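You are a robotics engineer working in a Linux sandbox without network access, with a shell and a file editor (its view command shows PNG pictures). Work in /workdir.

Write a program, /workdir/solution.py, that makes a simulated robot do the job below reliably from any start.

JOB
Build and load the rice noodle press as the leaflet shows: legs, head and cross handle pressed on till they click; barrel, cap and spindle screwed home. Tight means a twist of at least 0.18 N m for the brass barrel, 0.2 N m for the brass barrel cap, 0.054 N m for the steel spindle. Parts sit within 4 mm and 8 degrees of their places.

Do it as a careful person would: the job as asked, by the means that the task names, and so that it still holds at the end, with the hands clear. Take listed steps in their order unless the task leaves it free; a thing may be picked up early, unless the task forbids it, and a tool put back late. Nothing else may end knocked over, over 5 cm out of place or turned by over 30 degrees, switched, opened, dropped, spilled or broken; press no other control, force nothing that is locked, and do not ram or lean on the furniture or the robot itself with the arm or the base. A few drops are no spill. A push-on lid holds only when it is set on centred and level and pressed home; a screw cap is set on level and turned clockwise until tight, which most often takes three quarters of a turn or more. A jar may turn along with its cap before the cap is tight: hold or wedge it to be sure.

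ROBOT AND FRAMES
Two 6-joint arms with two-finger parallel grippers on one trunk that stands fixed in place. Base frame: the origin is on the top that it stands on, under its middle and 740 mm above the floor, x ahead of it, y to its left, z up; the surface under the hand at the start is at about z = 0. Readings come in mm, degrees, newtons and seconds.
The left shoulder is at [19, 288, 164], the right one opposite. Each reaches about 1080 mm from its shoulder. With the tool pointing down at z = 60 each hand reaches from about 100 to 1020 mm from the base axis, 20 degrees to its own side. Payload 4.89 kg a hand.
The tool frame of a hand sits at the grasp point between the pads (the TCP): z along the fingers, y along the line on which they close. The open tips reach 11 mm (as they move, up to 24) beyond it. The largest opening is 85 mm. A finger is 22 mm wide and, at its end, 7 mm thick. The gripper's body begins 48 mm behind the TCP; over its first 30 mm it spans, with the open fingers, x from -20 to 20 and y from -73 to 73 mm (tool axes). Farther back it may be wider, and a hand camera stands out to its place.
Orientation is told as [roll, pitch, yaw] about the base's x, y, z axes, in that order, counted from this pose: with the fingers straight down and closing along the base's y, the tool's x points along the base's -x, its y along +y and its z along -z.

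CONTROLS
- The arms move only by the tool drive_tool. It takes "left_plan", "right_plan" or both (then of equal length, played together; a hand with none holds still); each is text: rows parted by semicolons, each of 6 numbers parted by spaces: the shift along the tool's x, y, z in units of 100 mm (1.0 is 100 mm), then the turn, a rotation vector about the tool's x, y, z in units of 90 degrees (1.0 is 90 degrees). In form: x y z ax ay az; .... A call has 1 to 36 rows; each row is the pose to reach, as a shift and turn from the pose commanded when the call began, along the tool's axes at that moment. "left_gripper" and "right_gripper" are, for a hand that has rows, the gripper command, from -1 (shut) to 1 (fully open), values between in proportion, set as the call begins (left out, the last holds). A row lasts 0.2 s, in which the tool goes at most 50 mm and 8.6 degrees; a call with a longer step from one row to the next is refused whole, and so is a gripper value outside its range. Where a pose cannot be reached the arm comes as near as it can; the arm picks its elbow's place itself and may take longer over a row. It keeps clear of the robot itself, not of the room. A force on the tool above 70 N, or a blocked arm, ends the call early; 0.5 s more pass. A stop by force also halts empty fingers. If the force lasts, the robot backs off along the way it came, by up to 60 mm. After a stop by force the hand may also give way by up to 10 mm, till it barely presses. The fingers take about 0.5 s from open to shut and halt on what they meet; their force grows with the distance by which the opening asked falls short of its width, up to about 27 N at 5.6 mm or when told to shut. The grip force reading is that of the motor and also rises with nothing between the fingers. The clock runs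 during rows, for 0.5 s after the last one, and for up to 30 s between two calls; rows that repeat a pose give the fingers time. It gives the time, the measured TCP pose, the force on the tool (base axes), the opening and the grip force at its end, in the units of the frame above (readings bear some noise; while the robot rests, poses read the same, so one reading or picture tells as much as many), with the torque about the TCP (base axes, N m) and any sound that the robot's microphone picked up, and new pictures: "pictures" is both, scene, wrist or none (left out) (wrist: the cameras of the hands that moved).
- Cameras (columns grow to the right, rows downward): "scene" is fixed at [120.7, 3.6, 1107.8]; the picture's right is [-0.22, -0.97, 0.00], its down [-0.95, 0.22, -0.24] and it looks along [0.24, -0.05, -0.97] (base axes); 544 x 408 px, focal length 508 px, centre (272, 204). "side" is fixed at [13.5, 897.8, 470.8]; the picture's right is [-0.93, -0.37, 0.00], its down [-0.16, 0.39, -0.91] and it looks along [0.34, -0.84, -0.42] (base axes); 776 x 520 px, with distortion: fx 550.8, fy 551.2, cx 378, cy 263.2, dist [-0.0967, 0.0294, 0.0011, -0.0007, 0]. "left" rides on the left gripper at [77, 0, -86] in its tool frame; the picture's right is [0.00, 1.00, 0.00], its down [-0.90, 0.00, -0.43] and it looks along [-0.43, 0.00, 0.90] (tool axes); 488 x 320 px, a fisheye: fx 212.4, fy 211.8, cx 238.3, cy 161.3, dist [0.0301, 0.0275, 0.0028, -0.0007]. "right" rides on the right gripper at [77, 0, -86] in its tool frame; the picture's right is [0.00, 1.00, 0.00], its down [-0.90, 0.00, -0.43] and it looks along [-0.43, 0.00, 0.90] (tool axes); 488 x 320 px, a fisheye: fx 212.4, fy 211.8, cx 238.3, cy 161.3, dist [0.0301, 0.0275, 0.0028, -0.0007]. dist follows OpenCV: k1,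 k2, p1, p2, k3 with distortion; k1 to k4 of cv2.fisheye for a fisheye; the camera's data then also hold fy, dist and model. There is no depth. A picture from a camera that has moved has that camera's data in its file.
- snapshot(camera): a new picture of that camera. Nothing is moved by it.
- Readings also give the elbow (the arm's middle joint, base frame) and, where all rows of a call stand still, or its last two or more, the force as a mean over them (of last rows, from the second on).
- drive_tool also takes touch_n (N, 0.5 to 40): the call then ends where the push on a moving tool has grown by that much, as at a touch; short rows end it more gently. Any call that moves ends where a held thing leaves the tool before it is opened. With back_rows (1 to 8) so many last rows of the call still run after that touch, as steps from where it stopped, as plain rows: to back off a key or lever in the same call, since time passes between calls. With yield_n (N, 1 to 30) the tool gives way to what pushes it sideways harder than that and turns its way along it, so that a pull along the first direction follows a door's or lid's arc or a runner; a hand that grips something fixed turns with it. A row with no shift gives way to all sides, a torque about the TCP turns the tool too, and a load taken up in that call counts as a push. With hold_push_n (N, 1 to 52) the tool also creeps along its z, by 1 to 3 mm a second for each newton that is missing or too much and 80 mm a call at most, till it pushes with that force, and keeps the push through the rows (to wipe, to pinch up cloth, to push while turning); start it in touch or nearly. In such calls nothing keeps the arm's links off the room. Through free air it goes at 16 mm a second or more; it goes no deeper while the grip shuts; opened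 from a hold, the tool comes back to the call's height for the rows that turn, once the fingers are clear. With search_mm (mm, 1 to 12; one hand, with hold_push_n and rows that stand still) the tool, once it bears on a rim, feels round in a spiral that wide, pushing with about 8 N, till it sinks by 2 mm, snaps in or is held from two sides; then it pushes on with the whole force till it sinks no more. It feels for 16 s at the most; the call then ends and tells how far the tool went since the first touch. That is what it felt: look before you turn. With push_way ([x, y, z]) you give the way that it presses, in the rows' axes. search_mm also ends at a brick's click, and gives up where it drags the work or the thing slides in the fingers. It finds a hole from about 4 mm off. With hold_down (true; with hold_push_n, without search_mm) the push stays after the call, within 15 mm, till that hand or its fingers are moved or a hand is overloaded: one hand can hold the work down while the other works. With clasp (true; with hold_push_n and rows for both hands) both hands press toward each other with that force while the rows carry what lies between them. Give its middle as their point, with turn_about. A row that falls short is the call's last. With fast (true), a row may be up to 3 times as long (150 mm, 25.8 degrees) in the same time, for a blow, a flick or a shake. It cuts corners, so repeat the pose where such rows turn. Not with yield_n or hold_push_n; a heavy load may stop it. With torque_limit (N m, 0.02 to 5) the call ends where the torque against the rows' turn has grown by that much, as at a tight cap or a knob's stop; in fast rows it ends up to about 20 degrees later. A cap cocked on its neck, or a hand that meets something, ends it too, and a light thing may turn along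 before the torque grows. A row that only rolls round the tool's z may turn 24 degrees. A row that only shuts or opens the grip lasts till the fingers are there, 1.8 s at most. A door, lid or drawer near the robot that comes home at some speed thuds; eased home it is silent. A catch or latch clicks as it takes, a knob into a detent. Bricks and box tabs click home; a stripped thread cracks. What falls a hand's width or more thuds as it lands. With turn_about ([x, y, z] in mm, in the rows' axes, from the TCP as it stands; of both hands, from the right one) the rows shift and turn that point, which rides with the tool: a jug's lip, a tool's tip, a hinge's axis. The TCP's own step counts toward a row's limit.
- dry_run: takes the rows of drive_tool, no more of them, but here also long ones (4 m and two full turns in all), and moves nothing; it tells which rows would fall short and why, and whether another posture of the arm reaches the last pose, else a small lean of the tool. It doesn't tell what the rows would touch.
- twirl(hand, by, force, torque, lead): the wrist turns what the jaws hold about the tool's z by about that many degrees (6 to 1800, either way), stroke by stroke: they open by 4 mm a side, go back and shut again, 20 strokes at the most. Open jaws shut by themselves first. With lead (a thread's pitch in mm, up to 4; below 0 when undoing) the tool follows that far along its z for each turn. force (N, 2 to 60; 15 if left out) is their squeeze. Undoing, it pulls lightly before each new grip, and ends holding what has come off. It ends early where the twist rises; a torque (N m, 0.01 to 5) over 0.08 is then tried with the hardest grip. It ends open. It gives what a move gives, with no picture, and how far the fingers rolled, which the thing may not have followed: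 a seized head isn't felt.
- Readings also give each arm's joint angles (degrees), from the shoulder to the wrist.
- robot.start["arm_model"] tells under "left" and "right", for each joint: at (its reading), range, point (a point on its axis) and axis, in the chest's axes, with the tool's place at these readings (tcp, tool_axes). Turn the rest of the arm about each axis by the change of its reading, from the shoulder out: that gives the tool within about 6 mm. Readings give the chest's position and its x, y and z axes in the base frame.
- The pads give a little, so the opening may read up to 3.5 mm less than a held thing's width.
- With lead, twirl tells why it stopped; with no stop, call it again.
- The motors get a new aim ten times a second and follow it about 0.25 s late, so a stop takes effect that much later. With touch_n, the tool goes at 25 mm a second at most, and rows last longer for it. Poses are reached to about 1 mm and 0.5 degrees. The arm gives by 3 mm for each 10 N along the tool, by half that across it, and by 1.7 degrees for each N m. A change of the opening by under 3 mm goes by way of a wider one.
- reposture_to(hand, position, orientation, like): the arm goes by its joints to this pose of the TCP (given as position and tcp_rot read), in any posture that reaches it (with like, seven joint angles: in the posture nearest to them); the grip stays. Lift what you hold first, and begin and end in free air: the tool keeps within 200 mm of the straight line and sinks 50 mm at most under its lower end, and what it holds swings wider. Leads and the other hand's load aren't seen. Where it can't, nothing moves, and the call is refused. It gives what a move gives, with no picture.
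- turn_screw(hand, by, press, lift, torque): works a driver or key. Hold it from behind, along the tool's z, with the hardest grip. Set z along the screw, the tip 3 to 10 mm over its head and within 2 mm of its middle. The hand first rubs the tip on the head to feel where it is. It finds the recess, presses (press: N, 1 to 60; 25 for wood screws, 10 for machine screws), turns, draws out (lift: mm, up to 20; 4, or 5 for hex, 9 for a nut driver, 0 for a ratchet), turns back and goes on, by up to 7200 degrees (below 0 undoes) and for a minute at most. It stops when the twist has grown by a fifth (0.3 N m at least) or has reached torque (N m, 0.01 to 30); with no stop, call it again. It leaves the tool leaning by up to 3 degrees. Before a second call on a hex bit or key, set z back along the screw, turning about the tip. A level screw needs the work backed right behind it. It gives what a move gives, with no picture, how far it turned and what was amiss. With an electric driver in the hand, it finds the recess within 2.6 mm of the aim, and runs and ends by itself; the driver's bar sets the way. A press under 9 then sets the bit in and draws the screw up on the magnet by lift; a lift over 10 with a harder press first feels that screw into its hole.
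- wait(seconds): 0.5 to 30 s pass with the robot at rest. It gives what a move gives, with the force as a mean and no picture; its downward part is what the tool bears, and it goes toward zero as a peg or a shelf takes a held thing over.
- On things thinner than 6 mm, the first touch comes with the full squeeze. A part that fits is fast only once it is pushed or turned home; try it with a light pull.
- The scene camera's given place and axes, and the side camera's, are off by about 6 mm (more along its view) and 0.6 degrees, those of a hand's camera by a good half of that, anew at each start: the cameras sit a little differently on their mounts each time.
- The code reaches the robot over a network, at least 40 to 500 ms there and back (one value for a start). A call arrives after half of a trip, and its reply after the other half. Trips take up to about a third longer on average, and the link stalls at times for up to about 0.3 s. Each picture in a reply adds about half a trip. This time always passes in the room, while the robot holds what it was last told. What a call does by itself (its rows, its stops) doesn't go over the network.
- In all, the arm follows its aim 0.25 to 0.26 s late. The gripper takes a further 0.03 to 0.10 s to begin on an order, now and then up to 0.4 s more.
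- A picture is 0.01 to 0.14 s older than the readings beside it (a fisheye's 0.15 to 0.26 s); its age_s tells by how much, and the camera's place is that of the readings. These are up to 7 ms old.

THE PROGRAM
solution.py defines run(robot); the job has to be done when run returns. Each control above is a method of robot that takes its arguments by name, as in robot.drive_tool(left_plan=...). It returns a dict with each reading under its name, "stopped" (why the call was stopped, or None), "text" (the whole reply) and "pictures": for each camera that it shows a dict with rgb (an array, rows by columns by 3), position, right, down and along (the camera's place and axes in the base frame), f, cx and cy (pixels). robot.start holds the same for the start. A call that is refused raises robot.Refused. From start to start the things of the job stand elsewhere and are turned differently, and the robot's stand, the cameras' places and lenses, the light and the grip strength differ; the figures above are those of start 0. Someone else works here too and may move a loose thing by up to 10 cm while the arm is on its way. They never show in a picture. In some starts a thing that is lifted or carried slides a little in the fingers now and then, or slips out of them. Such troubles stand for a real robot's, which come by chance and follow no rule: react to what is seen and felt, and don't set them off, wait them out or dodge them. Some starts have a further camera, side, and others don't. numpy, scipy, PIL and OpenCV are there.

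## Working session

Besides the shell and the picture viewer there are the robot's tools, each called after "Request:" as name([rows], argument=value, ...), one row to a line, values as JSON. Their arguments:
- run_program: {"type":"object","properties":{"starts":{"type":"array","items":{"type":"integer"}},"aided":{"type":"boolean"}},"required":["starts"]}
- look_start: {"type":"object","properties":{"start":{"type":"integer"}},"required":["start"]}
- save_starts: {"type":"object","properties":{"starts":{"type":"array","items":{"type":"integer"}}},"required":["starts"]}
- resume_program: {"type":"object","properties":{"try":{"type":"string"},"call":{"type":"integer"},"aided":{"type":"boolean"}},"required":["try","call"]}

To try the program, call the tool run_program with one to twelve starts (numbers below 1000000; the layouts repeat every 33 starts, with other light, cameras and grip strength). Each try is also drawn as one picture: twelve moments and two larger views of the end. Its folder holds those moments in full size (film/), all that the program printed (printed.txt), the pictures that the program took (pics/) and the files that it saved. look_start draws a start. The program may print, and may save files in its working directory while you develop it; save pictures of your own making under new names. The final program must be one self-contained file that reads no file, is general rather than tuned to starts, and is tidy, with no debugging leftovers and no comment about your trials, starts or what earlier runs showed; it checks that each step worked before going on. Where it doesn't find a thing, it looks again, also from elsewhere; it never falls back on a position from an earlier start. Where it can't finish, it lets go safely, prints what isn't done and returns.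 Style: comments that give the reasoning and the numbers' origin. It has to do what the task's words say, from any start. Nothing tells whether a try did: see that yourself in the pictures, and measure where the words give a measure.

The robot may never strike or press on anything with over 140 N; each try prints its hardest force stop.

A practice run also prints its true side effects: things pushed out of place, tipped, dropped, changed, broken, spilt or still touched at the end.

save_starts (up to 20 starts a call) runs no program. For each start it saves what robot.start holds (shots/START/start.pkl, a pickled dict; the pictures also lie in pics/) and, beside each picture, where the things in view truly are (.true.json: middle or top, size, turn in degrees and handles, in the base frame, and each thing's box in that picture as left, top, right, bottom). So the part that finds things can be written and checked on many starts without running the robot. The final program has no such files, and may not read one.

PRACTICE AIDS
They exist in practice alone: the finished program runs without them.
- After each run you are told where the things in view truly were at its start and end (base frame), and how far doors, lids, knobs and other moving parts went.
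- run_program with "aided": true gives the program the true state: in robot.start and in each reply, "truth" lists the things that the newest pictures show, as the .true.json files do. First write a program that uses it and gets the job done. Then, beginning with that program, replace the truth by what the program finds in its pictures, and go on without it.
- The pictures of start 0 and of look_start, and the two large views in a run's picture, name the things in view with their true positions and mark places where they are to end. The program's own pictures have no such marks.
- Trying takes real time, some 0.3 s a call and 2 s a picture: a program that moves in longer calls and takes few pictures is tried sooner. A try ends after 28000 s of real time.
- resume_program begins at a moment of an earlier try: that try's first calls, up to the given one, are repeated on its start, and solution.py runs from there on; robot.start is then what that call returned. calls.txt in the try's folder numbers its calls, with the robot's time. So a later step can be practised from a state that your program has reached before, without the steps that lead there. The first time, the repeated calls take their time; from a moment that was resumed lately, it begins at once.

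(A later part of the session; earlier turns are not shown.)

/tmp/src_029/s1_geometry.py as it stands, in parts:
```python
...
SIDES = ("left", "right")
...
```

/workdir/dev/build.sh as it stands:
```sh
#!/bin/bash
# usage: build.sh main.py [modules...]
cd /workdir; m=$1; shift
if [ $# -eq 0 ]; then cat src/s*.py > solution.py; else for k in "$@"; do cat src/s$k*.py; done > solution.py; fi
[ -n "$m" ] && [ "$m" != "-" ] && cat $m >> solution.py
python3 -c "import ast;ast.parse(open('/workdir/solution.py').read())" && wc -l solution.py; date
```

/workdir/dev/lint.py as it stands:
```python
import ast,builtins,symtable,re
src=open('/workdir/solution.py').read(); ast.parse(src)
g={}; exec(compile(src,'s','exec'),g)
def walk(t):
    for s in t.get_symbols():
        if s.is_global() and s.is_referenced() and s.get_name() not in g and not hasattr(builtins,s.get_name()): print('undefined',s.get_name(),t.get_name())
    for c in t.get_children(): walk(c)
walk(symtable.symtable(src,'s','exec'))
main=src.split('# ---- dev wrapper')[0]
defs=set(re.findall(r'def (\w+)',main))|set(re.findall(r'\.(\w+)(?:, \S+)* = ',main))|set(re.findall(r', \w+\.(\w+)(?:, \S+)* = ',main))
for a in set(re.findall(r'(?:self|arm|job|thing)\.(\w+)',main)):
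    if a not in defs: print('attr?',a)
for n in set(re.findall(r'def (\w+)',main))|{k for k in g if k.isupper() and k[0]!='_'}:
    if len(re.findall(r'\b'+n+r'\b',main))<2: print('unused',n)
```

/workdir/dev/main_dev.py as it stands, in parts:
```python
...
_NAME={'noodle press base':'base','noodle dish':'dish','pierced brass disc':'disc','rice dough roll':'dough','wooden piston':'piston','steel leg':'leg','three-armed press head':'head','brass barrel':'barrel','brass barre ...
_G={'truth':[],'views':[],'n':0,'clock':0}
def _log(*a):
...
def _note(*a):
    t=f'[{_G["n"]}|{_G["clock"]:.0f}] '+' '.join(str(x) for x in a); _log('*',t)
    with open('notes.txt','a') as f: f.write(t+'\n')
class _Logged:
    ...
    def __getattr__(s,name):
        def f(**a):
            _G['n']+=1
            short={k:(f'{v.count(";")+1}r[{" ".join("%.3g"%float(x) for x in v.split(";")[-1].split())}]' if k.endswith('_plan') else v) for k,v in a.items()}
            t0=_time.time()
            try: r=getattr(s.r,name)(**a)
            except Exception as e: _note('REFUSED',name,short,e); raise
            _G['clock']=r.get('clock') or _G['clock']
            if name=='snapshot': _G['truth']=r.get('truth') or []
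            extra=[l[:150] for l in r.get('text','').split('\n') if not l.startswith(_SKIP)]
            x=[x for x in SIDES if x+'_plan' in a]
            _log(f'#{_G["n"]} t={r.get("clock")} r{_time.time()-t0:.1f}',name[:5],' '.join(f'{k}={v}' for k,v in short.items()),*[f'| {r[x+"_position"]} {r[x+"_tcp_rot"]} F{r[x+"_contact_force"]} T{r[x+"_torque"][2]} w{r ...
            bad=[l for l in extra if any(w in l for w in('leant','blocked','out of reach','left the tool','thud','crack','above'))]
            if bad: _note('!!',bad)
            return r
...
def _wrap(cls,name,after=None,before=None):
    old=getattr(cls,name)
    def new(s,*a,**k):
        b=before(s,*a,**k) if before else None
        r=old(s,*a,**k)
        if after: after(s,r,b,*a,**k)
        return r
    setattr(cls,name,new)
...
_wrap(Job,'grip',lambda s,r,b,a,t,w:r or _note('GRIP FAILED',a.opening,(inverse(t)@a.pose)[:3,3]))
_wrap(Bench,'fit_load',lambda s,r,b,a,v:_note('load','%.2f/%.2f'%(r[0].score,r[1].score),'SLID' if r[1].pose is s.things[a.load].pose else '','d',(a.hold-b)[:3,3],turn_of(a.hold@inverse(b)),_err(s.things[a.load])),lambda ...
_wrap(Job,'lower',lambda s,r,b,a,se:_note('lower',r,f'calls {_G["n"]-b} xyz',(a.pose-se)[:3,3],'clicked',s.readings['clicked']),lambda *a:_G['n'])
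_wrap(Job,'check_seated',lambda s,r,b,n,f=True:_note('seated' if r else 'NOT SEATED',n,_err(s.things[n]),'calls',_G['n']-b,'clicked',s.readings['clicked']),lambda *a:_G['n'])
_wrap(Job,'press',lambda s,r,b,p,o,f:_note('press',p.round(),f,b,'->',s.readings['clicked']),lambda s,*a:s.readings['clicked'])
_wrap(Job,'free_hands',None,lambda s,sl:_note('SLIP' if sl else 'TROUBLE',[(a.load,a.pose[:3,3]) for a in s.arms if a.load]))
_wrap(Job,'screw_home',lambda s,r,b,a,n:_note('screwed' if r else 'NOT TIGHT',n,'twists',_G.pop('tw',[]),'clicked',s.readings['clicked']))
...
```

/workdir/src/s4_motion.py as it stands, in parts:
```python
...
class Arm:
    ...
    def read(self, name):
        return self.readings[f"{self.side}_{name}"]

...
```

```bash
cd /workdir && cat src/s4_motion.py src/s5_planning.py
```

```text
# ---------------------------------------------------------------------------------- the room

# The camera mast between the arms, as capsules: foot, plate, pole.
MAST = [((0, 0, 0), (0, 0, 40), 52), ((-85, 0, 100), (52, 0, 100), 32),
        ((0, 0, 105), (-180, 0, 850), 20)]
BACK_WALL, SHELF_FRONT, SHELF_UNDER = 730.0, 400.0, 650.0
LEAFLET_TOP = 265.0
SAFE_HEIGHT = 95.0  # over the tallest loose part: the legs in their holders reach 86


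class Room:
    """What the arms have to keep clear of. Until they are seen, walls and leaflet count as near."""

    def __init__(self):
        self.right_edge, self.left_edge = -520.0, 620.0
        self.things = {}

    def fixed_distance(self, points):
        x, y, z = np.moveaxis(points, -1, 0)
        # A wall stands just behind the table's right edge; on the left lies another's work.
        distance = np.minimum(y - self.right_edge + 10, BACK_WALL - x)
        distance = np.minimum(distance, np.maximum(self.left_edge + 70 - y,
                                                   z - np.where(x > 440, LEAFLET_TOP, 130)))
        distance = np.minimum(distance, np.maximum(SHELF_FRONT - x, SHELF_UNDER - z))
        for start, end, radius in MAST:
            mast = capsule_distance(points, np.array(start, float), np.array(end, float), radius)
            distance = np.minimum(distance, mast - 8)
        leaflet = self.things.get("leaflet")
        pose, half_width = (leaflet.pose, 210) if leaflet else (shift(460, 0, 0), 400)
        x, y, z = np.moveaxis(apply(inverse(pose), points), -1, 0)
        slope = np.radians(LEAFLET_SLOPE)
        easel = np.maximum(np.maximum(z * np.cos(slope) - x * np.sin(slope), z - LEAFLET_TOP),
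                           np.abs(y) - half_width)
        return np.minimum(distance, easel + 8)

    def thing_distance(self, points, radii, skip=()):
        """How far each row of spheres stays from the table and the things on it."""
        distance = points[..., 2] - radii
        for name, thing in self.things.items():
            near = np.linalg.norm(points - thing.centre, axis=-1) < thing.radius + radii + 40
            if name not in skip and name != "leaflet" and near.any():
                sizes = np.broadcast_to(radii, near.shape)[near]
                distance[near] = np.minimum(distance[near],
                                            thing.distance(points[near], sizes + 30) - sizes)
        return distance.min(1)


# ---------------------------------------------------------------------------------- moving

ROW_MM, ROW_DEGREES, ROWS = 45.0, 8.0, 36  # just under what one row and one call may hold
CAMERA_PLACE = np.array([77.0, 0.0, -86.0])  # in the tool frame
SIGHT = np.array([-0.36, 0.0, 0.933])  # a line of sight well clear of the fingers
# The controller halts the hand some way off the robot; by dry_run, these margins to the foot,
# column, shoulder, upper arm and forearm, and to the other arm, keep out of that zone.
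OWN_MARGINS, OTHER_MARGIN = {0: 28, 1: 37, 2: 27, 3: 35, 5: 15}, 37
PARK = solve_arm("right", tool_pose([290, -400, 540]))  # high, and short of the shelf


class Arm:
    """One arm: its readings, its commanded pose and moves that keep clear of the room."""

    def __init__(self, robot, side, room, readings):
        self.robot, self.side, self.room, self.readings = robot, side, room, readings
        self.other = None
        self.camera = Camera()
        self.aim = self.pose
        self.load = None  # the name of the part in the fingers
        self.hold = np.eye(4)  # that part's pose in the tool frame
        self.random = np.random.default_rng(0)

    def read(self, name):
        return self.readings[f"{self.side}_{name}"]

    @property
    def pose(self):
        return tool_pose(self.read("position"), *self.read("tcp_rot"))

    @property
    def joints(self):
        return np.delete(self.read("joint angles"), 2)  # the third reading is no joint

    @property
    def opening(self):
        return float(np.clip(self.read("grip_width"), 0, FULL_OPEN))

    @property
    def parked(self):
        return np.abs(self.joints - PARK)[:5].max() < 3

    @property
    def downward(self):
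        return [round(float(v), 4) for v in -self.aim[2, :3]]

    def twist(self, worth):
        """The torque that holds back a clockwise turn. One reading is off by 0.03 N m, so one that
        is worth knowing is taken three times."""
        twists = [self.read("torque")[2]]
        while len(twists) < 3 and np.mean(twists) > max(worth, 0.06):
            twists.append(self.call("wait", seconds=0.5)[f"{self.side}_torque"][2])
        return np.mean(twists)

    def call(self, control, **arguments):
        """Calls a control and keeps its readings. Joints snap as they take and pop as they give;
        "popped" counts the pops that no snap has made good yet."""
        reply = getattr(self.robot, control)(**arguments)
        self.readings.update(reply)
        heard = " ".join(line for line in reply["text"].splitlines() if line.startswith("heard"))
        for sound in re.findall("snap|pop", heard):
            self.readings["popped"] = max(0, self.readings["popped"] + (1 if sound == "pop" else -1))
        if self.load:
            self.room.things[self.load].pose = self.pose @ self.hold
        return reply

    def look(self):
        picture = self.call("snapshot", camera=self.side)["pictures"][self.side]
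        spheres = []
        for arm in (self, self.other):
            hand = hand_spheres(arm.opening) + (0, 0, 0, 1.5)
            hand = hand[hand[:, 0] < 50] if arm is self else hand
            centres, radii = link_spheres(chain(arm.side, arm.joints)[1][:6 if arm is self else 9])
            spheres += [np.c_[apply(arm.pose, hand[:, :3]), hand[:, 3]], np.c_[centres[0], radii]]
        return View(picture, self.camera, np.vstack(spheres))

    def clearance(self, joints, opening=None, skip=(), planning=False):
        """For each row of joints: the slack left over the margins to robot and room, the
        distance to the things, and the height. Plans count on the other arm being parked."""
        tool, links = chain(self.side, joints)
        hand = hand_spheres(self.opening if opening is None else opening)
        if self.load and not planning:
            load = Thing(self.room.things[self.load].kind, self.hold).surface(14.0)
            hand = np.vstack([hand, np.c_[load, np.ones(len(load))]])
        centres, radii = link_spheres(links[2:])
        carried = np.einsum("nij,kj->nki", tool[:, :3, :3], hand[:, :3]) + tool[:, None, :3, 3]
        centres, radii = np.concatenate([centres, carried], 1), np.r_[radii, hand[:, 3]]
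        slack = (self.room.fixed_distance(centres) - radii).min(1) - 12
        for link, margin in OWN_MARGINS.items():
            start, end, radius = links[link]
            count = len(hand) + 5 * (link < 5)  # with the last wrist housing, which ends the links
            apart = capsule_distance(centres[:, -count:], start[:, None], end[:, None], radius)
            slack = np.minimum(slack, (apart - radii[-count:]).min(1) - margin)
        tool, others = chain(self.other.side, PARK if planning else self.other.joints)
        others = [(a[0], b[0], r) for a, b, r in others]
        others.append((apply(tool[0], (0, 0, -80)), apply(tool[0], (0, 0, -30)), 95))
        for start, end, radius in others:
            apart = capsule_distance(centres, start, end, radius) - radii
            slack = np.minimum(slack, apart.min(1) - OTHER_MARGIN)
        # The larger a sphere, the rougher it stands for the real shape.
        things = self.room.thing_distance(centres, 1.15 * radii - 0.5, (self.load, *skip))
        return slack, things, (centres[..., 2] - radii).min(1)

    def route(self, goal, opening):
        """Joint angles along a free way to the goal: the shortest through a net of random poses,
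        whose links are checked only as they are needed."""
        start = self.joints
        slack, things, height = self.clearance(np.array([start, goal]), opening)
        least = (min(0, slack.min()) - 1, min(25, 0.8 * things.min() - 1),
                 min(SAFE_HEIGHT, height.min() - 2))

        def between(a, b, step):
            return np.linspace(a, b, int(np.abs(b - a).max() / step) + 2)

        def clear(rows):
            return np.all([v >= b for v, b in zip(self.clearance(rows, opening), least)], 0)

        def free(a, b):
            return all(clear(between(a, b, step)).all() for step in (12, 2))

        if free(start, goal):
            return between(start, goal, 0.5)
        ends = chain(self.side, np.array([start, goal]))[0]
        vias = [solve_arm(self.side, shift(0, 0, up) @ end @ shift(0, 0, -back))
                for end in ends for up, back in ((40, 0), (100, 0), (0, 50), (50, 50), (-150, 0))]
        for k in range(300):
            place = blend(*ends, self.random.uniform())[:3, 3] + 50 * Z
            place = place if k % 2 else (300, place[1], 260)  # the middle of the free room
            vias.append(solve_arm(self.side, tool_pose(place + self.random.normal(0, 70, 3),
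                                                       *self.random.normal(0, 14, 2))))
            if vias[-1] is not None:
                vias[-1][5] = start[5] + (goal[5] - start[5]) * self.random.uniform()
        vias = np.array([start] + [via for via in vias if via is not None])
        nodes = np.vstack([start, goal, vias[1:][clear(vias)[1:]][:90]])
        # Long links are seldom free, so they count for more; each corner costs a little too.
        lengths = np.linalg.norm((nodes[:, None] - nodes) * (1, 1, 1, 0.6, 0.6, 0.3), axis=-1)
        lengths, checked = lengths + lengths ** 2 / 200 + 6, set()
        for _ in range(500):
            before = csgraph.dijkstra(lengths, indices=1, return_predecessors=True)[1]
            if before[0] < 0:
                break
            way = [0]
            while way[-1] != 1:
                way.append(before[way[-1]])
            for a, b in zip(way, way[1:]):
                if (a, b) not in checked and not free(nodes[a], nodes[b]):
                    lengths[a, b] = lengths[b, a] = np.inf
                    break
                checked.add((a, b))
            else:
                return np.vstack([between(nodes[a], nodes[b], 0.5) for a, b in zip(way, way[1:])])
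        raise Trouble(f"the {self.side} arm finds no free way")

    def drive(self, poses, opening=None, **options):
        """One call of drive_tool through the poses; keeps track of the commanded pose."""
        steps = [inverse(self.aim) @ pose for pose in poses]
        rows = [np.r_[step[:3, 3] / 100, turn_of(step) / 90] for step in steps]
        options[f"{self.side}_plan"] = "; ".join(" ".join(f"{v:.5f}" for v in r) for r in rows)
        if opening is not None:
            options[f"{self.side}_gripper"] = float(np.clip(opening / FULL_OPEN * 2 - 1, -1, 1))
        reply = self.call("drive_tool", **options)
        astray = gap(self.pose, poses[-1]) > 7 + 0.3 * np.linalg.norm(self.read("contact_force")) \
            or turn_between(self.pose, poses[-1]) > 3 \
            or "out of reach" in reply["text"]
        reply["arrived"] = not (reply["stopped"] or astray)
        self.aim = poses[-1] if reply["arrived"] and "hold_push_n" not in options else self.pose
        if "left the tool" in reply["text"] and self.load:
            raise Slipped(f"the {self.load} has slipped out of the fingers")
        return reply

    def play(self, path, speed=1.0, rest=1, opening=None, **options):
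        """Drives along a finely sampled path of poses, easing in and out."""
        steps = [max(gap(a, b) / ROW_MM, turn_between(a, b) / ROW_DEGREES)
                 for a, b in zip(path, path[1:])]
        done = np.r_[0, np.cumsum(steps)] + 1e-9 * np.arange(len(path))
        count = 1
        while True:
            k = np.arange(count)
            sizes = speed * np.minimum(1, np.minimum((k + 1) / 3, (count - k) / 4))
            if sizes.sum() >= done[-1]:
                break
            count += 1
        marks = np.interp(np.cumsum(sizes) / sizes.sum() * done[-1], done, np.arange(len(path)))
        lows = np.minimum(marks.astype(int), len(path) - 2)
        poses = [blend(path[low], path[low + 1], mark - low) for low, mark in zip(lows, marks)]
        poses += poses[-1:] * rest
        while True:
            count = 1  # a call's rows are rotation vectors, so it turns by less than half a turn
            while count < min(ROWS, len(poses)) and turn_between(self.aim, poses[count]) < 170:
                count += 1
            reply = self.drive(poses[:count], opening, **options)
            poses, opening = poses[count:], None
            if not poses or not reply["arrived"]:
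                return reply

    def line(self, goal, speed=1.0, **options):
        return self.play([self.aim, goal], speed, **options)

    def roll(self, angle, sink=0.0):
        """Turns the tool about its own z while it goes along it; such rows may turn 24 degrees."""
        calls = int(abs(angle) / 178) + 1
        for _ in range(calls):
            shares = np.linspace(0, 1 / calls, int(abs(angle) / calls / 22) + 2)[1:]
            reply = self.drive([self.aim @ shift(share * sink * Z) @ turn(share * angle * Z)
                                for share in shares])
        return reply

    def go_to(self, joints, opening=None):
        """Goes to these joint angles through free air."""
        for _ in range(3):
            way = self.route(joints, self.opening if opening is None else max(opening, self.opening))
            path = [self.aim, *chain(self.side, way)[0][min(2, len(way) - 1):]]
            if self.play(path, rest=2, opening=opening)["arrived"]:
                return
        raise Trouble(f"the {self.side} arm is stopped on its way")

    def travel(self, goal, opening=None):
        """Goes to a pose through free air, once the other arm is parked."""
        joints = solve_arm(self.side, goal)
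        if joints is None:
            raise Trouble(f"a pose is out of the {self.side} arm's reach")
        self.other.park()
        self.go_to(joints, opening)

    def park(self):
        if not self.parked:
            self.go_to(PARK)

    def settle(self, goal, within=0.6):
        """The joints stick by a few mm after a move; small nudges take that out. The height
        matters half as much as the rest."""
        for _ in range(3):
            miss = inverse(self.pose) @ goal
            off = np.linalg.norm((goal - self.pose)[:3, 3] * (1, 1, 0.5))
            if off < within and np.linalg.norm(turn_of(miss)) < 0.6:
                break
            nudge = blend(np.eye(4), miss, 0.7)
            if np.linalg.norm(turn_of(miss)) < 0.45:
                nudge[:3, :3] = np.eye(3)
            self.line(self.aim @ nudge, 0.1, rest=0)

    def set_opening(self, opening):
        return self.drive([self.aim], opening)

    def back_off(self, distance=70.0):
        """Draws the hand back along its fingers, as far as that is free."""
        for share in (1, 0.7, 0.4):
            goal = self.aim @ shift(0, 0, -share * distance)
            joints = solve_arm(self.side, goal)
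            if joints is not None and self.clearance(joints)[0][0] > -3:
                return self.line(goal, 0.4, rest=2)
        return self.line(shift(0, 0, 0.6 * distance) @ self.aim, 0.4, rest=2)

    def viewpoint(self, target, seen_from=(), distance=205.0):
        """The cost and the tool pose of a look at the target, from a direction well apart from
        those in seen_from."""
        choices = []
        for yaw, pitch in itertools.product(range(0, 360, 20), (0, 15, 30, 45, -15, -30)):
            pose = tool_pose(np.zeros(3), 0, pitch, yaw)
            sight = pose[:3, :3] @ SIGHT
            pose[:3, 3] = target - distance * sight - pose[:3, :3] @ CAMERA_PLACE
            pose[:3, 3] -= sight * max(0, (SAFE_HEIGHT + 30 - pose[2, 3]) / -sight[2])
            joints = solve_arm(self.side, pose)
            if joints is not None:
                apart = min((angle_between(sight, old) for old in seen_from), default=45)
                cost = np.abs(joints - self.joints).max() + 8 * max(0, 36 - apart) + abs(pitch)
                choices.append((cost + 4 * max(0, angle_between(sight, -Z) - 35), pose, joints))
        choices.sort(key=lambda choice: choice[0])
        for cost, pose, joints in choices:
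            slack, things, _ = self.clearance(joints, FULL_OPEN, planning=True)
            sight = np.linspace(apply(pose, CAMERA_PLACE), target, 20)[:-3]
            links = chain(self.side, joints)[1][:4] + chain(self.other.side, PARK)[1]
            hidden = any(capsule_distance(sight, a[0], b[0], r).min() < 10 for a, b, r in links)
            if slack[0] > 0 and things[0] > 25 and not hidden \
                    and self.room.fixed_distance(sight).min() > 0 \
                    and self.room.thing_distance(sight[None], np.zeros(1))[0] > 0:
                return cost + 60 * (not self.other.parked), pose
        return np.inf, None


# ---------------------------------------------------------------------------------- planning

# width: between the pads. holds: heights on the part for the grip's middle, each with how far the
# tips reach past it. seat: the foot's height in the finished press; rim: where it first could
# touch its mate. symmetry: the turns that leave it in its place (15 stands for any).
Part = namedtuple("Part", "width holds seat rim mate symmetry")
PARTS = {
    "leg": Part(17.0, ((50, 14), (42, 6)), 11.0, 21.0, "base", 15),
    "dish": Part(0.0, ((14, 5), (15.5, 4)), 10.0, 13.0, "base", 15),
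    "head": Part(60.4, ((17, 6),), 73.0, 80.0, "base", 120),
    "disc": Part(50.0, ((4, 2.7),), 80.0, 96.0, "head", 15),
    "barrel": Part(50.3, ((54, 10), (42, 8)), 86.0, 96.0, "head", 15),
    "dough": Part(36.4, ((26, 5), (21, 4)), 86.0, 154.0, "barrel", 15),
    "piston": Part(40.4, ((20, 6), (17, 4)), 120.0, 154.0, "barrel", 15),
    "cap": Part(59.8, ((8, 5), (9.5, 3.5), (11.3, 2.5)), 145.5, 154.0, "barrel", 15),
    "spindle": Part(22.8, ((47, 6), (47, 3.5)), 147.0, 167.5, "cap", 15),
    "handle": Part(22.0, ((9, 6),), 201.0, 211.0, "spindle", 60),
}
# pitch in mm; turns from where it begins to where it is home; tight: the job's figure in N m;
# squeeze: by how many mm the fingers are told to shut past the part. At 4.8 N for each mm they
# slip at about twice the job's figure, which spares the thread.
Thread = namedtuple("Thread", "pitch turns tight squeeze")
THREADS = {"barrel": Thread(2.0, 3, 0.18, 4.5), "cap": Thread(2.0, 3, 0.2, 8.0),
           "spindle": Thread(5.0, 4, 0.054, 3.7)}
REVERSIBLE = ("leg", "disc", "dough", "piston")  # alike at both ends
CLICKERS = ("leg", "head", "handle")
SUNK = ("disc", "dough", "piston")  # their seats lie deeper in the press than the fingers can go
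DISH_WALL = 34.0  # its slope from the upright; it is too wide for the hand and is pinched there
GAPE, HOVER, FIRST_STROKE = 16.0, 70.0, 72.0

Grasp = namedtuple("Grasp", "hold azimuth tilt flip")
Plan = namedtuple("Plan", "arm grasp place cost")


def grasp_pose(kind, grasp):
    """The tool's pose in the part's frame: closing square to the axis, tilted about that line."""
    height, bite = grasp.hold
    frame = turn(grasp.azimuth * Z) @ shift(0, 0, height)
    if kind == "dish":
        frame = frame @ shift(0, 33.5 + height * np.tan(np.radians(DISH_WALL)), 0) @ turn(-DISH_WALL * X)
    return frame @ turn(grasp.tilt * Y) @ DOWN @ turn(grasp.flip * Z) \
        @ shift(0, 0, bite - tip_reach(PARTS[kind].width))


def let_go_height(kind, tool):
    """How high the part's foot is when it is let go in the press; tool is in the part's frame."""
    part = PARTS[kind]
    if kind in SUNK:
        hand = hand_spheres(part.width)
        return part.rim + 1 - (apply(tool, hand[:, :3])[:, 2] - hand[:, 3]).min()
    return part.seat + (THREADS[kind].pitch * THREADS[kind].turns if kind in THREADS else 0)


def ways_cost(arm, ways, opening, skip=(), margin=2.0):
    """A cost for each list of tool poses: infinite if one is out of reach or touches something,
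    and growing as the hand comes near things, the room or the joints' ends."""
    costs, solved = np.full(len(ways), np.inf), {}
    for k, way in enumerate(ways):
        rows = list(itertools.takewhile(lambda row: row is not None,
                                        (solve_arm(arm.side, pose) for pose in way)))
        if len(rows) == len(way) and np.abs(np.diff(rows, axis=0)).max(initial=0) < 60:
            solved[k] = rows
    if solved:
        rows = np.array(list(solved.values()))
        slack, things, _ = (value.reshape(rows.shape[:2]).min(1) for value in arm.clearance(
            rows.reshape(-1, 6), opening, skip, planning=True))
        ends = np.minimum(rows - JOINT_LOW, JOINT_HIGH - rows).min((1, 2))
        cost = 4 * np.maximum(0, margin + 5 - things) + np.maximum(0, 12 - slack) \
            + 2 * np.maximum(0, 8 - ends) + 0.02 * np.abs(rows[:, 0, 5])
        costs[list(solved)] = np.where((slack > 1) & (things > margin), cost, np.inf)
    return costs


def pick_costs(arm, name, tools):
    """Coming down open round the part, shutting, and lifting it."""
    width = PARTS[arm.room.things[name].kind].width
    costs = ways_cost(arm, [[tool @ shift(0, 0, -back) for back in (0, 15, 35, HOVER)]
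                            for tool in tools], width + GAPE)
    if name == "head":  # a finger's corner that meets a spoke as it shuts would tip the part
        costs[np.isinf(ways_cost(arm, [[tool] for tool in tools], width + 6))] = np.inf
    free = np.flatnonzero(np.isfinite(costs))
    lifts = [[shift(0, 0, up) @ tools[k] for up in (0, 40, 90)] for k in free]
    costs[free] = np.maximum(costs[free], ways_cost(arm, lifts, width, (name,), 1.5))
    return costs


def place_costs(arm, name, places, tool, in_press):
    """Coming down on the places with the part, opening and backing off."""
    kind, ways = arm.room.things[name].kind, []
    for place in places:
        down = shift(0, 0, let_go_height(kind, tool) - PARTS[kind].seat if in_press else 0) @ place
        above = 50 + (PARTS[kind].rim - down[2, 3] if in_press else 0)
        ways.append([shift(0, 0, max(above, 45)) @ down @ tool, down @ tool])
        if in_press and kind == "spindle":  # only its thread holds it up, so it is started at once
            ways[-1] += [down @ turn(-share * FIRST_STROKE * Z) @ tool for share in (0.5, 1)]
        ways[-1].append(ways[-1][-1] @ shift(0, 0, -45))
    return ways_cost(arm, ways, PARTS[kind].width + 10, (name,), -1 if kind in SUNK else 0.5)


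def plan_move(arms, name, places, in_press, shunned=()):
    """The cheapest arm and grasp that take the part from where it is to one of the places."""
    thing = arms[0].room.things[name]
    kind, part, best, known = thing.kind, PARTS[thing.kind], Plan(None, None, None, np.inf), {}
    options = []
    for arm, hold, tilt, flip in itertools.product(
            arms, part.holds, range(-90, 91, 15), (0, 180) if kind == "dish" else (0,)):
        reach = np.linalg.norm(thing.centre - SHOULDER * MIRROR[arm.side])
        cost = abs(tilt) + 8 * part.holds.index(hold) + max(0, reach - 450) / 15
        options.append((cost + 40 * shunned.count((arm.side, tilt)), arm, hold, tilt, flip))
    for cost, arm, hold, tilt, flip in sorted(options, key=lambda option: option[0]):
        if cost >= best.cost:
            break
        grasps = [Grasp(hold, azimuth, tilt, flip)
                  for azimuth in range(0, 360, 180 if kind == "handle" else 15)]
        if in_press and kind in SUNK and let_go_height(kind, grasp_pose(kind, grasps[0])) \
                > part.rim + (4 if kind == "disc" else -4):
            continue
        tools = [thing.pose @ grasp_pose(kind, grasp) for grasp in grasps]
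        picks = cost + pick_costs(arm, name, tools)
        picks += [0.2 * angle_between(tool[:3, 2], -Z) for tool in tools]
        for k in np.argsort(picks):
            if picks[k] >= best.cost:
                break
            tool = grasp_pose(kind, grasps[k])
            keys = [(arm.side, hold, *np.rint(4 * (place @ tool)[:3].ravel())) for place in places]
            new = [j for j, key in enumerate(keys) if key not in known]
            known.update(zip([keys[j] for j in new],
                             place_costs(arm, name, [places[j] for j in new], tool, in_press)))
            totals = [picks[k] + known[key] + 0.02 * turn_between(tools[k], place @ tool)
                      for key, place in zip(keys, places)]
            if min(totals) < best.cost:
                best = Plan(arm, grasps[k], places[np.argmin(totals)], min(totals))
    return best


def free_spots(room, name):
    """Level places on the table or a board with room for the part and the hand, handiest first."""
    thing = room.things[name]
    spots = np.array(list(itertools.product(range(240, 500, 20), range(-400, 401, 20), (0.0, 12.0))))
    ring = np.vstack([0 * Z, heading(np.arange(0, 360, 30))])
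    size = np.hypot(*thing.high[:2]) * 0.8 if tilt_of(thing.pose) < 45 else thing.radius
    under = (spots[:, None] + (size + 8) * ring).reshape(-1, 1, 3)
    level = np.abs(room.thing_distance(under + 6 * Z, np.zeros(1), (name,)) - 6) < 1
    around = spots[:, None] + np.vstack([(size + 32) * ring, size / 2 * ring])
    roomy = (room.thing_distance(around + 22 * Z, np.zeros(1), (name,)) > 9) \
        & (room.fixed_distance(around + 22 * Z).min(1) > 30)
    spots = spots[level.reshape(len(spots), -1).all(1) & roomy]
    handy = np.array([360, np.clip(thing.centre[1], -220, 220), 0])
    return spots[np.argsort(np.linalg.norm(spots - handy, axis=1))]
```

```bash
cd /workdir && python3 - <<'E'
import re
p='dev/main_dev.py'; s=open(p).read()
s=s.replace("'clicked',s.readings['clicked']","'popped',s.readings['popped']")
s=s.replace("""_wrap(Bench,'fit_load',lambda s,r,b,a,v:_note('load','%.2f/%.2f'%(r[0].score,r[1].score),'SLID' if r[1].pose is s.things[a.load].pose else '','d',""",
"""_wrap(Bench,'fit_load',lambda s,r,b,a,v:_note('load','%.2f'%s.things[a.load].score,'' if r else 'UNCONFIRMED','d',""")
s=s.replace("""_wrap(Job,'press',lambda s,r,b,p,o,f:_note('press',p.round(),f,b,'->',s.readings['clicked']),lambda s,*a:s.readings['clicked'])""",
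"""_wrap(Job,'press',lambda s,r,b,p,o,f,*a:_note('press',p.round(),f,_G['snd'][b:],'->',s.readings['popped']),lambda s,*a:len(_G['snd']))""")
s=s.replace("""lambda s,sl:_note('SLIP' if sl""","""lambda s,n,sl:_note('SLIP' if sl""")
s=s.replace("""'n':0,'clock':0}""","""'n':0,'clock':0,'snd':''}""")
s=s.replace("""            x=[x for x in SIDES""","""            _G['snd']+=''.join('+' if w=='snap' else '-' for w in re.findall('snap|pop',' '.join(l for l in r.get('text','').split('\\n') if l.startswith('heard'))))
            x=[x for x in SIDES""")
open(p,'w').write(s)
E
dev/build.sh dev/main_dev.py; python3 dev/lint.py; cat dev/rv.py dev/plan_test.py dev/snd.py; ls runs | tail -30
```

```text
2037 solution.py
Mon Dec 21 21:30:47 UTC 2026
undefined angle top
undefined spoke top
undefined y top
undefined socket top
undefined way top
undefined holder top
undefined name top
undefined post top
attr? share
attr? goes
attr? normals
attr? count
attr? border
attr? back
attr? solids
attr? bevel
# load the looks of a run (views.pkl) for offline replays
import sys,glob,pickle,time,os
exec(open('/workdir/dev/ds.py').read().replace("s[123]*","s[123456]*"))
def records(run):
    out=[]
    with open(glob.glob(f'/workdir/runs/{run}/views.pkl')[0],'rb') as f:
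        while True:
            try: out.append(pickle.load(f))
            except EOFError: return out
def view_of(r,cam=None):
    if cam is None: cam=Camera(); cam.error=r['error']; cam.table=r['table']
    v=View(r['pic'],cam,np.zeros((1,4))+[0,0,5000,1]); v.robot_depth=r['depth'].astype(np.float32); v.n=r['n']; v.rec=r; return v
def things_of(r): return {n:Thing(k,p) for n,(k,p) in r['things'].items()}
class FakeRobot:
    def __init__(s,st): s.start=st
def bench_for(run,count=None):
    from truth import start
    R=records(run); b=Job(FakeRobot(start(0))); cams={a.side:a.camera for a in b.arms}
    R0=[r for r in R if not r['things']]
    views=[view_of(r,cams[r['side']]) for r in R0]; b.sweep=lambda *a:views
    b.truth=[t for r in R0 for t in r['truth'] if t['name'] in NAME]
    return b,views,R
def err(th,truth):
    c=[t for t in truth if NAME.get(t['name'])==th.kind]
    if not c: return np.full(3,np.nan)
    cen=lambda t:np.array(t['centre'])-(18*heading(t['yaw']+90) if th.kind=='head' else 0)
    return min((th.centre-cen(t) for t in c),key=np.linalg.norm)
sys.path.insert(0,'/workdir')
import sys,glob,time
sys.path.insert(0,'/workdir')
exec(open('/workdir/dev/ds.py').read().replace("s[123]*","s[12345]*"))
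from truth import truth,start
def world(s):
    room=Room(); rd=dict(start(s)); rd['clicked']=0
    arms=[Arm(None,x,room,rd) for x in SIDES]; arms[0].other,arms[1].other=arms[1],arms[0]
    n=0; TT=truth(s)
    for L in truth(s).values():
        for t in L:
            if t['name'] not in NAME: continue
            th=true_thing(t); k=th.kind
            if t['tilt']>60: th.pose=shift(t['centre'])@turn((t['yaw']+90)*Z)@turn(t['tilt']*Y)@shift(0,0,-th.high[2]/2)
            elif t['tilt']>0:
                b=true_thing(TT.get('press frame board' if k in('head','dish') else 'press barrel board',TT['noodle press base'])[0]); c=th.pose[:3,3].copy(); l=apply(inverse(b.pose),c); j=np.argmax(abs(l[:2])-b.high[:2]); o=b.pose[:3,j]*np.sign(l[j])
                th.pose=shift(c[0],c[1],0)@turn(np.cross(Z,o)*t['tilt'])@turn(yaw_of(th.pose)*Z)@shift(0,0,-th.high[2]/2); th.pose=shift(0,0,-lowest(th))@th.pose
            if k=='leg': n+=1; k=f'leg {n}'
            room.things[k]=th
    room.right_edge=min(-560,room.things['base'].pose[1,3]-600); room.left_edge=room.right_edge+1205
    return room,arms
if __name__=='__main__':
  for s in range(int(sys.argv[1]),int(sys.argv[2])):
    room,arms=world(s); out=[]; t0=time.time()
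    for name in ['leg 1','leg 2','leg 3','dish','head','disc','barrel','dough','piston','cap','spindle','handle']:
        if name not in room.things: out.append(name+' absent'); continue
        th=room.things[name]; p=PARTS[th.kind]; P=room.things['base'].pose@(SOCKETS[int(name[-1])-1] if th.kind=='leg' else turn(90*Z*(name=='handle')))@shift(0,0,p.seat)
        pl=plan_move(arms,name,[P@turn(a*Z) for a in range(0,360,p.symmetry)],True)
        if pl.arm is None:
            sp=free_spots(room,name)[0]; p2=plan_move(arms,name,[shift(sp)@turn(a*Z) for a in range(0,360,15)],False); out.append(f'stage{sp} {p2.arm and p2.arm.side} {p2.grasp}')
        if pl.arm is None: out.append(f'{name}:NONE@{th.centre.round()}t{tilt_of(th.pose):.0f}')
        elif pl.cost>55: out.append(f'{name}:{pl.arm.side[0]}{pl.grasp.tilt}/{pl.cost:.0f}')
        th.pose=P
    print(s,'%.0fs'%(time.time()-t0),*out,flush=True)
import sys,re
# compact sound trace: call number, kind, sounds (s/p), running count
for run in sys.argv[1:]:
    c=0; out=[]
    for l in open(f'/workdir/runs/{run}/log.txt'):
        if l.startswith('*') and ' PLAN ' in l: out.append('\n '+l.split('PLAN ')[1].split(' (')[0].rsplit(' ',1)[0]+':')
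        if l.startswith('*') and ' press ' in l: out.append('|')
        m=re.search(r"heard: ([^'\"]*)",l)
        if m and l[0]=='#':
            w=[x.strip() for x in m.group(1).split(',')]; c+=w.count('snap')-w.count('pop')
            k='T' if 'touch_n' in l else 'H' if 'hold_push' in l else 'G' if 'gripper' in l else 'S' if 'snaps' in l[:40] else 'W' if 'wait' in l[:40] else 'm'
            out.append(k+':'+''.join(x[0] if x in('snap','pop') else f'<{x}>' for x in w)+str(c))
    print(run,' '.join(out))
014_start0
015_start0
016_start0
017_start0
018_start0
019_start0
020_start0
021_start0
022_start0
023_start0
024_start0
025_start1
025_start22
026_start22
027_start0
027_start27
028_start0
028_start27
029_start0
029_start1
029_start11
029_start14
029_start2
029_start20
029_start22
029_start24
029_start28
029_start3
029_start30
029_start8
```

```bash
cd /workdir && cat src/s2_shapes.py
```

```text
# ---------------------------------------------------------------------------------- shapes

class Lathe:
    """A turned body; its profile (radius, height) runs from the foot outward, up and back in."""

    def __init__(self, colour, profile, pose=np.eye(4), bevel=0.5):
        self.colour, self.pose, self.back, self.bevel = colour, pose, inverse(pose), bevel
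        corners = np.array(profile, float)
        runs = np.roll(corners, -1, 0) - corners
        normals = unit(runs[:, ::-1] * (1, -1))
        off_axis = corners[:, 0] > 0
        faces = off_axis | np.roll(off_axis, -1)
        self.starts, self.runs, self.normals = corners[faces], runs[faces], normals[faces]
        self.corners, self.after = corners[off_axis], normals[off_axis]
        self.before = np.roll(normals, 1, 0)[off_axis]
        radius = corners[:, 0].max()
        self.low = np.array([-radius, -radius, corners[:, 1].min()])
        self.high = np.array([radius, radius, corners[:, 1].max()])

    def distance(self, points):
        flat = np.stack([np.hypot(points[:, 0], points[:, 1]), points[:, 2]], -1)
        offset = flat[:, None] - self.starts
        share = np.clip((offset * self.runs).sum(-1) / (self.runs ** 2).sum(-1), 0, 1)
        distance = np.linalg.norm(offset - share[..., None] * self.runs, axis=-1).min(1)
        level = offset[..., 1] / np.where(self.runs[:, 1] == 0, 1e-9, self.runs[:, 1])
        crossed = (level >= 0) & (level < 1) & (offset[..., 0] < level * self.runs[:, 0])
        return np.where(crossed.sum(1) % 2, -distance, distance)

    def first_hit(self, eye, rays):
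        """Where each ray eye + t * ray first meets a face, as t."""
        (r0, z0), (dr, dz) = self.starts.T, self.runs.T
        flat = dz == 0
        slope = dr / np.where(flat, 1, dz)
        near, grow = r0 + slope * (eye[2] - z0), slope * rays[:, 2:]
        a = (rays[:, :2] ** 2).sum(1, keepdims=True) - grow ** 2 + 1e-9
        b = rays[:, :2] @ eye[:2, None] - near * grow
        square = b * b - a * (eye[:2] @ eye[:2] - near ** 2)
        first = np.full(a.shape, np.inf)
        for sign in (-1, 1):
            t = np.where(flat, (z0 - eye[2]) / (rays[:, 2:] + 1e-9),
                         (sign * np.sqrt(np.abs(square)) - b) / a)
            radius = np.hypot(eye[0] + t * rays[:, :1], eye[1] + t * rays[:, 1:2])
            share = np.where(flat, radius - r0, eye[2] + t * rays[:, 2:] - z0) / np.where(flat, dr, dz)
            met = (flat | (square > 0)) & (share >= 0) & (share <= 1) & (t > 0)
            first = np.where(met, np.minimum(first, t), first)
        return first.min(1)

    def edges(self, eye, step):
        """Rows of point, tangent and the normals of the two faces: rims and silhouettes."""
        rows = []
        for (r, z), before, after in zip(self.corners, self.before, self.after):
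            out = heading(np.linspace(0, 360, max(8, int(2 * np.pi * r / step)), endpoint=False))
            rows.append([r * out + z * Z, np.cross(out, Z),
                         before[0] * out + before[1] * Z, after[0] * out + after[1] * Z])
        for start, run, normal in zip(self.starts, self.runs, self.normals):
            length = np.hypot(*run)
            facing = normal @ (start - (0, eye[2])) / (normal[0] * np.hypot(*eye[:2]) + 1e-9)
            if abs(facing) < 1 and normal[0] > 0 and length > 1.5 * step:
                count = int(length / step)
                r, z = (start + (np.arange(count)[:, None] + 0.5) / count * run).T[:, :, None]
                for sign in (-1, 1):
                    angle = np.degrees(np.arctan2(eye[1], eye[0]) + sign * np.arccos(facing))
                    out = heading(np.full(count, angle))
                    face = normal[0] * out + normal[1] * Z
                    rows.append([r * out + z * Z, (run[0] * out + run[1] * Z) / length, face, face])
        return np.concatenate(rows, 1)


class Block:
    def __init__(self, colour, low, high, pose=np.eye(4), bevel=0.5):
        self.colour, self.pose, self.back, self.bevel = colour, pose, inverse(pose), bevel
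        self.low, self.high = np.array(low, float), np.array(high, float)

    def distance(self, points):
        return box_distance(points, self.low, self.high)

    def first_hit(self, eye, rays):
        ends = np.array([self.low - eye, self.high - eye])[:, None] / (rays + 1e-9)
        enter, leave = ends.min(0).max(1), ends.max(0).min(1)
        return np.where((enter < leave) & (enter > 0), enter, np.inf)

    def edges(self, eye, step):
        rows, middle, half = [], (self.low + self.high) / 2, (self.high - self.low) / 2
        for k, one, two in itertools.product(range(3), (-1, 1), (-1, 1)):
            along, first, second = np.roll(np.eye(3), -k, 0)
            count = int(2 * half[k] / step) + 1
            spread = (2 * np.arange(count)[:, None] + 1) / count - 1
            points = middle + half * (spread * along + one * first + two * second)
            rows.append(np.broadcast_arrays(points, one * two * along, one * first, two * second))
        return np.concatenate(rows, 1)


def rod(colour, radius, low, high, pose=np.eye(4), bevel=0.5):
    return Lathe(colour, [(0, low), (radius, low), (radius, high), (0, high)], pose, bevel)


def tube(colour, inner, outer, low, high, pose=np.eye(4), bevel=0.5):
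    return Lathe(colour, [(inner, low), (outer, low), (outer, high), (inner, high)], pose, bevel)


# The kit's parts, measured in hand-camera pictures and with the fingers. Each has its origin in
# the middle of its foot and z upward as it stands in the finished press.
LEG_CIRCLE = 72.0
SPOKES = [turn(angle * Z) for angle in (0, 120, 240)]
SOCKETS = [spoke @ shift(LEG_CIRCLE, 0, 0) for spoke in SPOKES]
HOLDERS = [shift(90, y, 0) for y in (-90, -20, 50)]
DISC_POST, HANDLE_POST = shift(-90, 90, 0), shift(-5, -55, 0) @ turn(90 * Z)
LEAFLET_SLOPE = 63.0
SHAPES = {
    "base": [rod("green", 94, 0, 10, bevel=0.8)]
    + [tube("green", 5.9, 12.2, 10, 21, socket) for socket in SOCKETS],
    "leg": [Lathe("pale", [(0, 0), (4.5, 0), (4.5, 10), (8.5, 10), (8.5, 63.5), (4.1, 63.5),
                           (4.1, 72), (0, 72)])],
    "dish": [Lathe("pale", [(0, 0), (35.5, 0), (47.4, 18.6), (35, 1.9), (0, 1.9)], bevel=0)],
    "head": [Lathe("green", [(20.3, 0), (30, 0), (30, 23), (26.4, 23), (26.4, 7), (20.3, 7)], bevel=1)]
    + [tube("green", 4.9, 11.7, 3, 9, socket) for socket in SOCKETS]
    + [Block("green", (29, -7.7, 3.5), (63, 7.7, 8.7), spoke) for spoke in SPOKES],
    "disc": [rod("brass", 25.1, 0, 6, bevel=0.8)],
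    "barrel": [tube("brass", 21.9, 25.1, 0, 68)],
    "dough": [rod("pale", 18.2, 0, 34, bevel=4.5)],
    "piston": [rod("brown", 20.3, 0, 26, bevel=1.3)],
    "cap": [Lathe("brass", [(26, 0), (30, 0), (30, 13), (11, 13), (11, 22), (5.3, 22), (5.3, 9),
                            (26, 9)], bevel=0.8)],
    "spindle": [Lathe("pale", [(0, 0), (4.3, 0), (4.3, 39.7), (11.4, 39.7), (11.4, 54.3), (4.1, 54.3),
                               (4.1, 64), (0, 64)])],
    "handle": [Lathe("brass", [(4.5, 0), (10.9, 0), (10.9, 15.6), (0, 15.6), (0, 10), (4.5, 10)], bevel=1.5)]
    + [Lathe("brown", [(0, 10), (4.5, 10), (4.5, 17), (6.6, 22), (6.6, 55), (0, 55)],
             shift(0, 0, 9) @ turn(way * Y), 2) for way in (-90, 90)],
    "left board": [Block("board", (-130.2, -150.2, 1.5), (130.2, 150.2, 12), bevel=1.5)]
    + [tube("brown", 5, 12.3, 12, 24, holder) for holder in HOLDERS],
    "right board": [Block("board", (-130.2, -130.2, 1.5), (130.2, 130.2, 12), bevel=1.5),
                    rod("brown", 15, 12, 20, DISC_POST), rod("brown", 4, 12, 19, HANDLE_POST),
                    tube("brown", 5, 12, 12, 34, shift(85, -40, 0))],
    "leaflet": [Block("pale", (0, -210, -2), (297, 210, 0), turn(-LEAFLET_SLOPE * Y), 0)],
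}


FIXTURES = ("base", "left board", "right board", "leaflet")
FLAT = np.diag([20, 20, 0.3, 0.3, 0.3, 20])  # the play of a thing that stands on a known level
LOOSE = np.diag([20, 20, 8, 12, 12, 20])


class Thing:
    """A part of the kit, a board or the leaflet, at the pose where it was last seen."""

    def __init__(self, kind, pose):
        self.kind, self.pose, self.solids = kind, pose, SHAPES[kind]
        corners = np.vstack([apply(s.pose, list(itertools.product(*zip(s.low, s.high))))
                             for s in self.solids])
        self.low, self.high = corners.min(0), corners.max(0)
        self.radius = np.linalg.norm(self.high - self.low) / 2
        self.score = self.weight = 0.0  # how well the pictures bear the pose out
        self.play = FLAT
        self.views = []  # those that show it where it is now
        self.inspected = False

    @property
    def centre(self):
        return apply(self.pose, (self.low + self.high) / 2 * (1 if self.kind == "leaflet" else Z))

    def surface(self, step):
        """Points along all rims and edges, about a step apart."""
        return np.vstack([apply(self.pose @ solid.pose, solid.edges(1e4 * X, step)[0])
                          for solid in self.solids])

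    def distance(self, points, exact_within=30.0):
        """Signed distance from the surface; farther out, that from the bounding box."""
        local = apply(inverse(self.pose), points)
        distance = box_distance(local, self.low, self.high)
        near = distance < exact_within
        if near.any():
            distance[near] = np.min([s.distance(apply(s.back, local[near])) for s in self.solids], 0)
        return distance

    def first_hit(self, eye, rays):
        first = np.full(len(rays), np.inf)
        for solid in self.solids:
            back = solid.back @ inverse(self.pose)
            start, turned = apply(back, eye), rays @ back[:3, :3].T
            middle = (solid.low + solid.high) / 2 - start
            near = np.linalg.norm(np.cross(unit(turned), middle), axis=1) \
                < np.linalg.norm(solid.high - solid.low) / 2
            if near.any():
                first[near] = np.minimum(first[near], solid.first_hit(start, turned[near]))
        return first

    def outline(self, eye, step):
        """The edges seen from the eye: points, outward directions square to the line of sight,
        tangents, whether each borders on the background, and the colour class inside."""
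        rows, bevels, colours = [], [], []
        for solid in self.solids:
            pose = self.pose @ solid.pose
            edges = solid.edges(apply(inverse(pose), eye), step) @ pose[:3, :3].T
            edges[0] += pose[:3, 3]
            rows.append(edges)
            bevels += [solid.bevel] * edges.shape[1]
            colours += [CLASSES.index(solid.colour)] * edges.shape[1]
        points, tangents, first, second = np.concatenate(rows, 1)
        sight = unit(eye - points)
        facing = np.array([dot(first, sight), dot(second, sight)])
        between = unit(first + second)
        out = np.cross(sight, tangents)
        across = np.linalg.norm(out, axis=1) > 0.2
        out = unit(out) * np.where(dot(out, between) < 0, -1, 1)[:, None]
        convex = dot(np.cross(first, second), tangents) > -1e-6
        contour = convex & (facing.min(0) < 1e-3)
        # An edge is rounded off; what shows of it is its silhouette, or the middle of the bend.
        rounded = np.where(contour[:, None], out, between) \
            - (first + second) / (1 + dot(first, second))[:, None]
        probes = points + 0.4 * between + 0.6 * sight
        points = points + (np.array(bevels) * convex)[:, None] * rounded
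        keep = across & (facing.max(0) > -1e-3) & (contour | (dot(first, second) < 0.9))
        keep[keep] = self.first_hit(eye, probes[keep] - eye) > 1
        border = contour[keep] & np.isinf(self.first_hit(eye, (probes + 2 * out)[keep] - eye))
        return points[keep], out[keep], tangents[keep], border, np.array(colours)[keep]


def end_over_end(thing):
    return thing.pose @ shift(0, 0, thing.high[2]) @ turn(180 * X)
```

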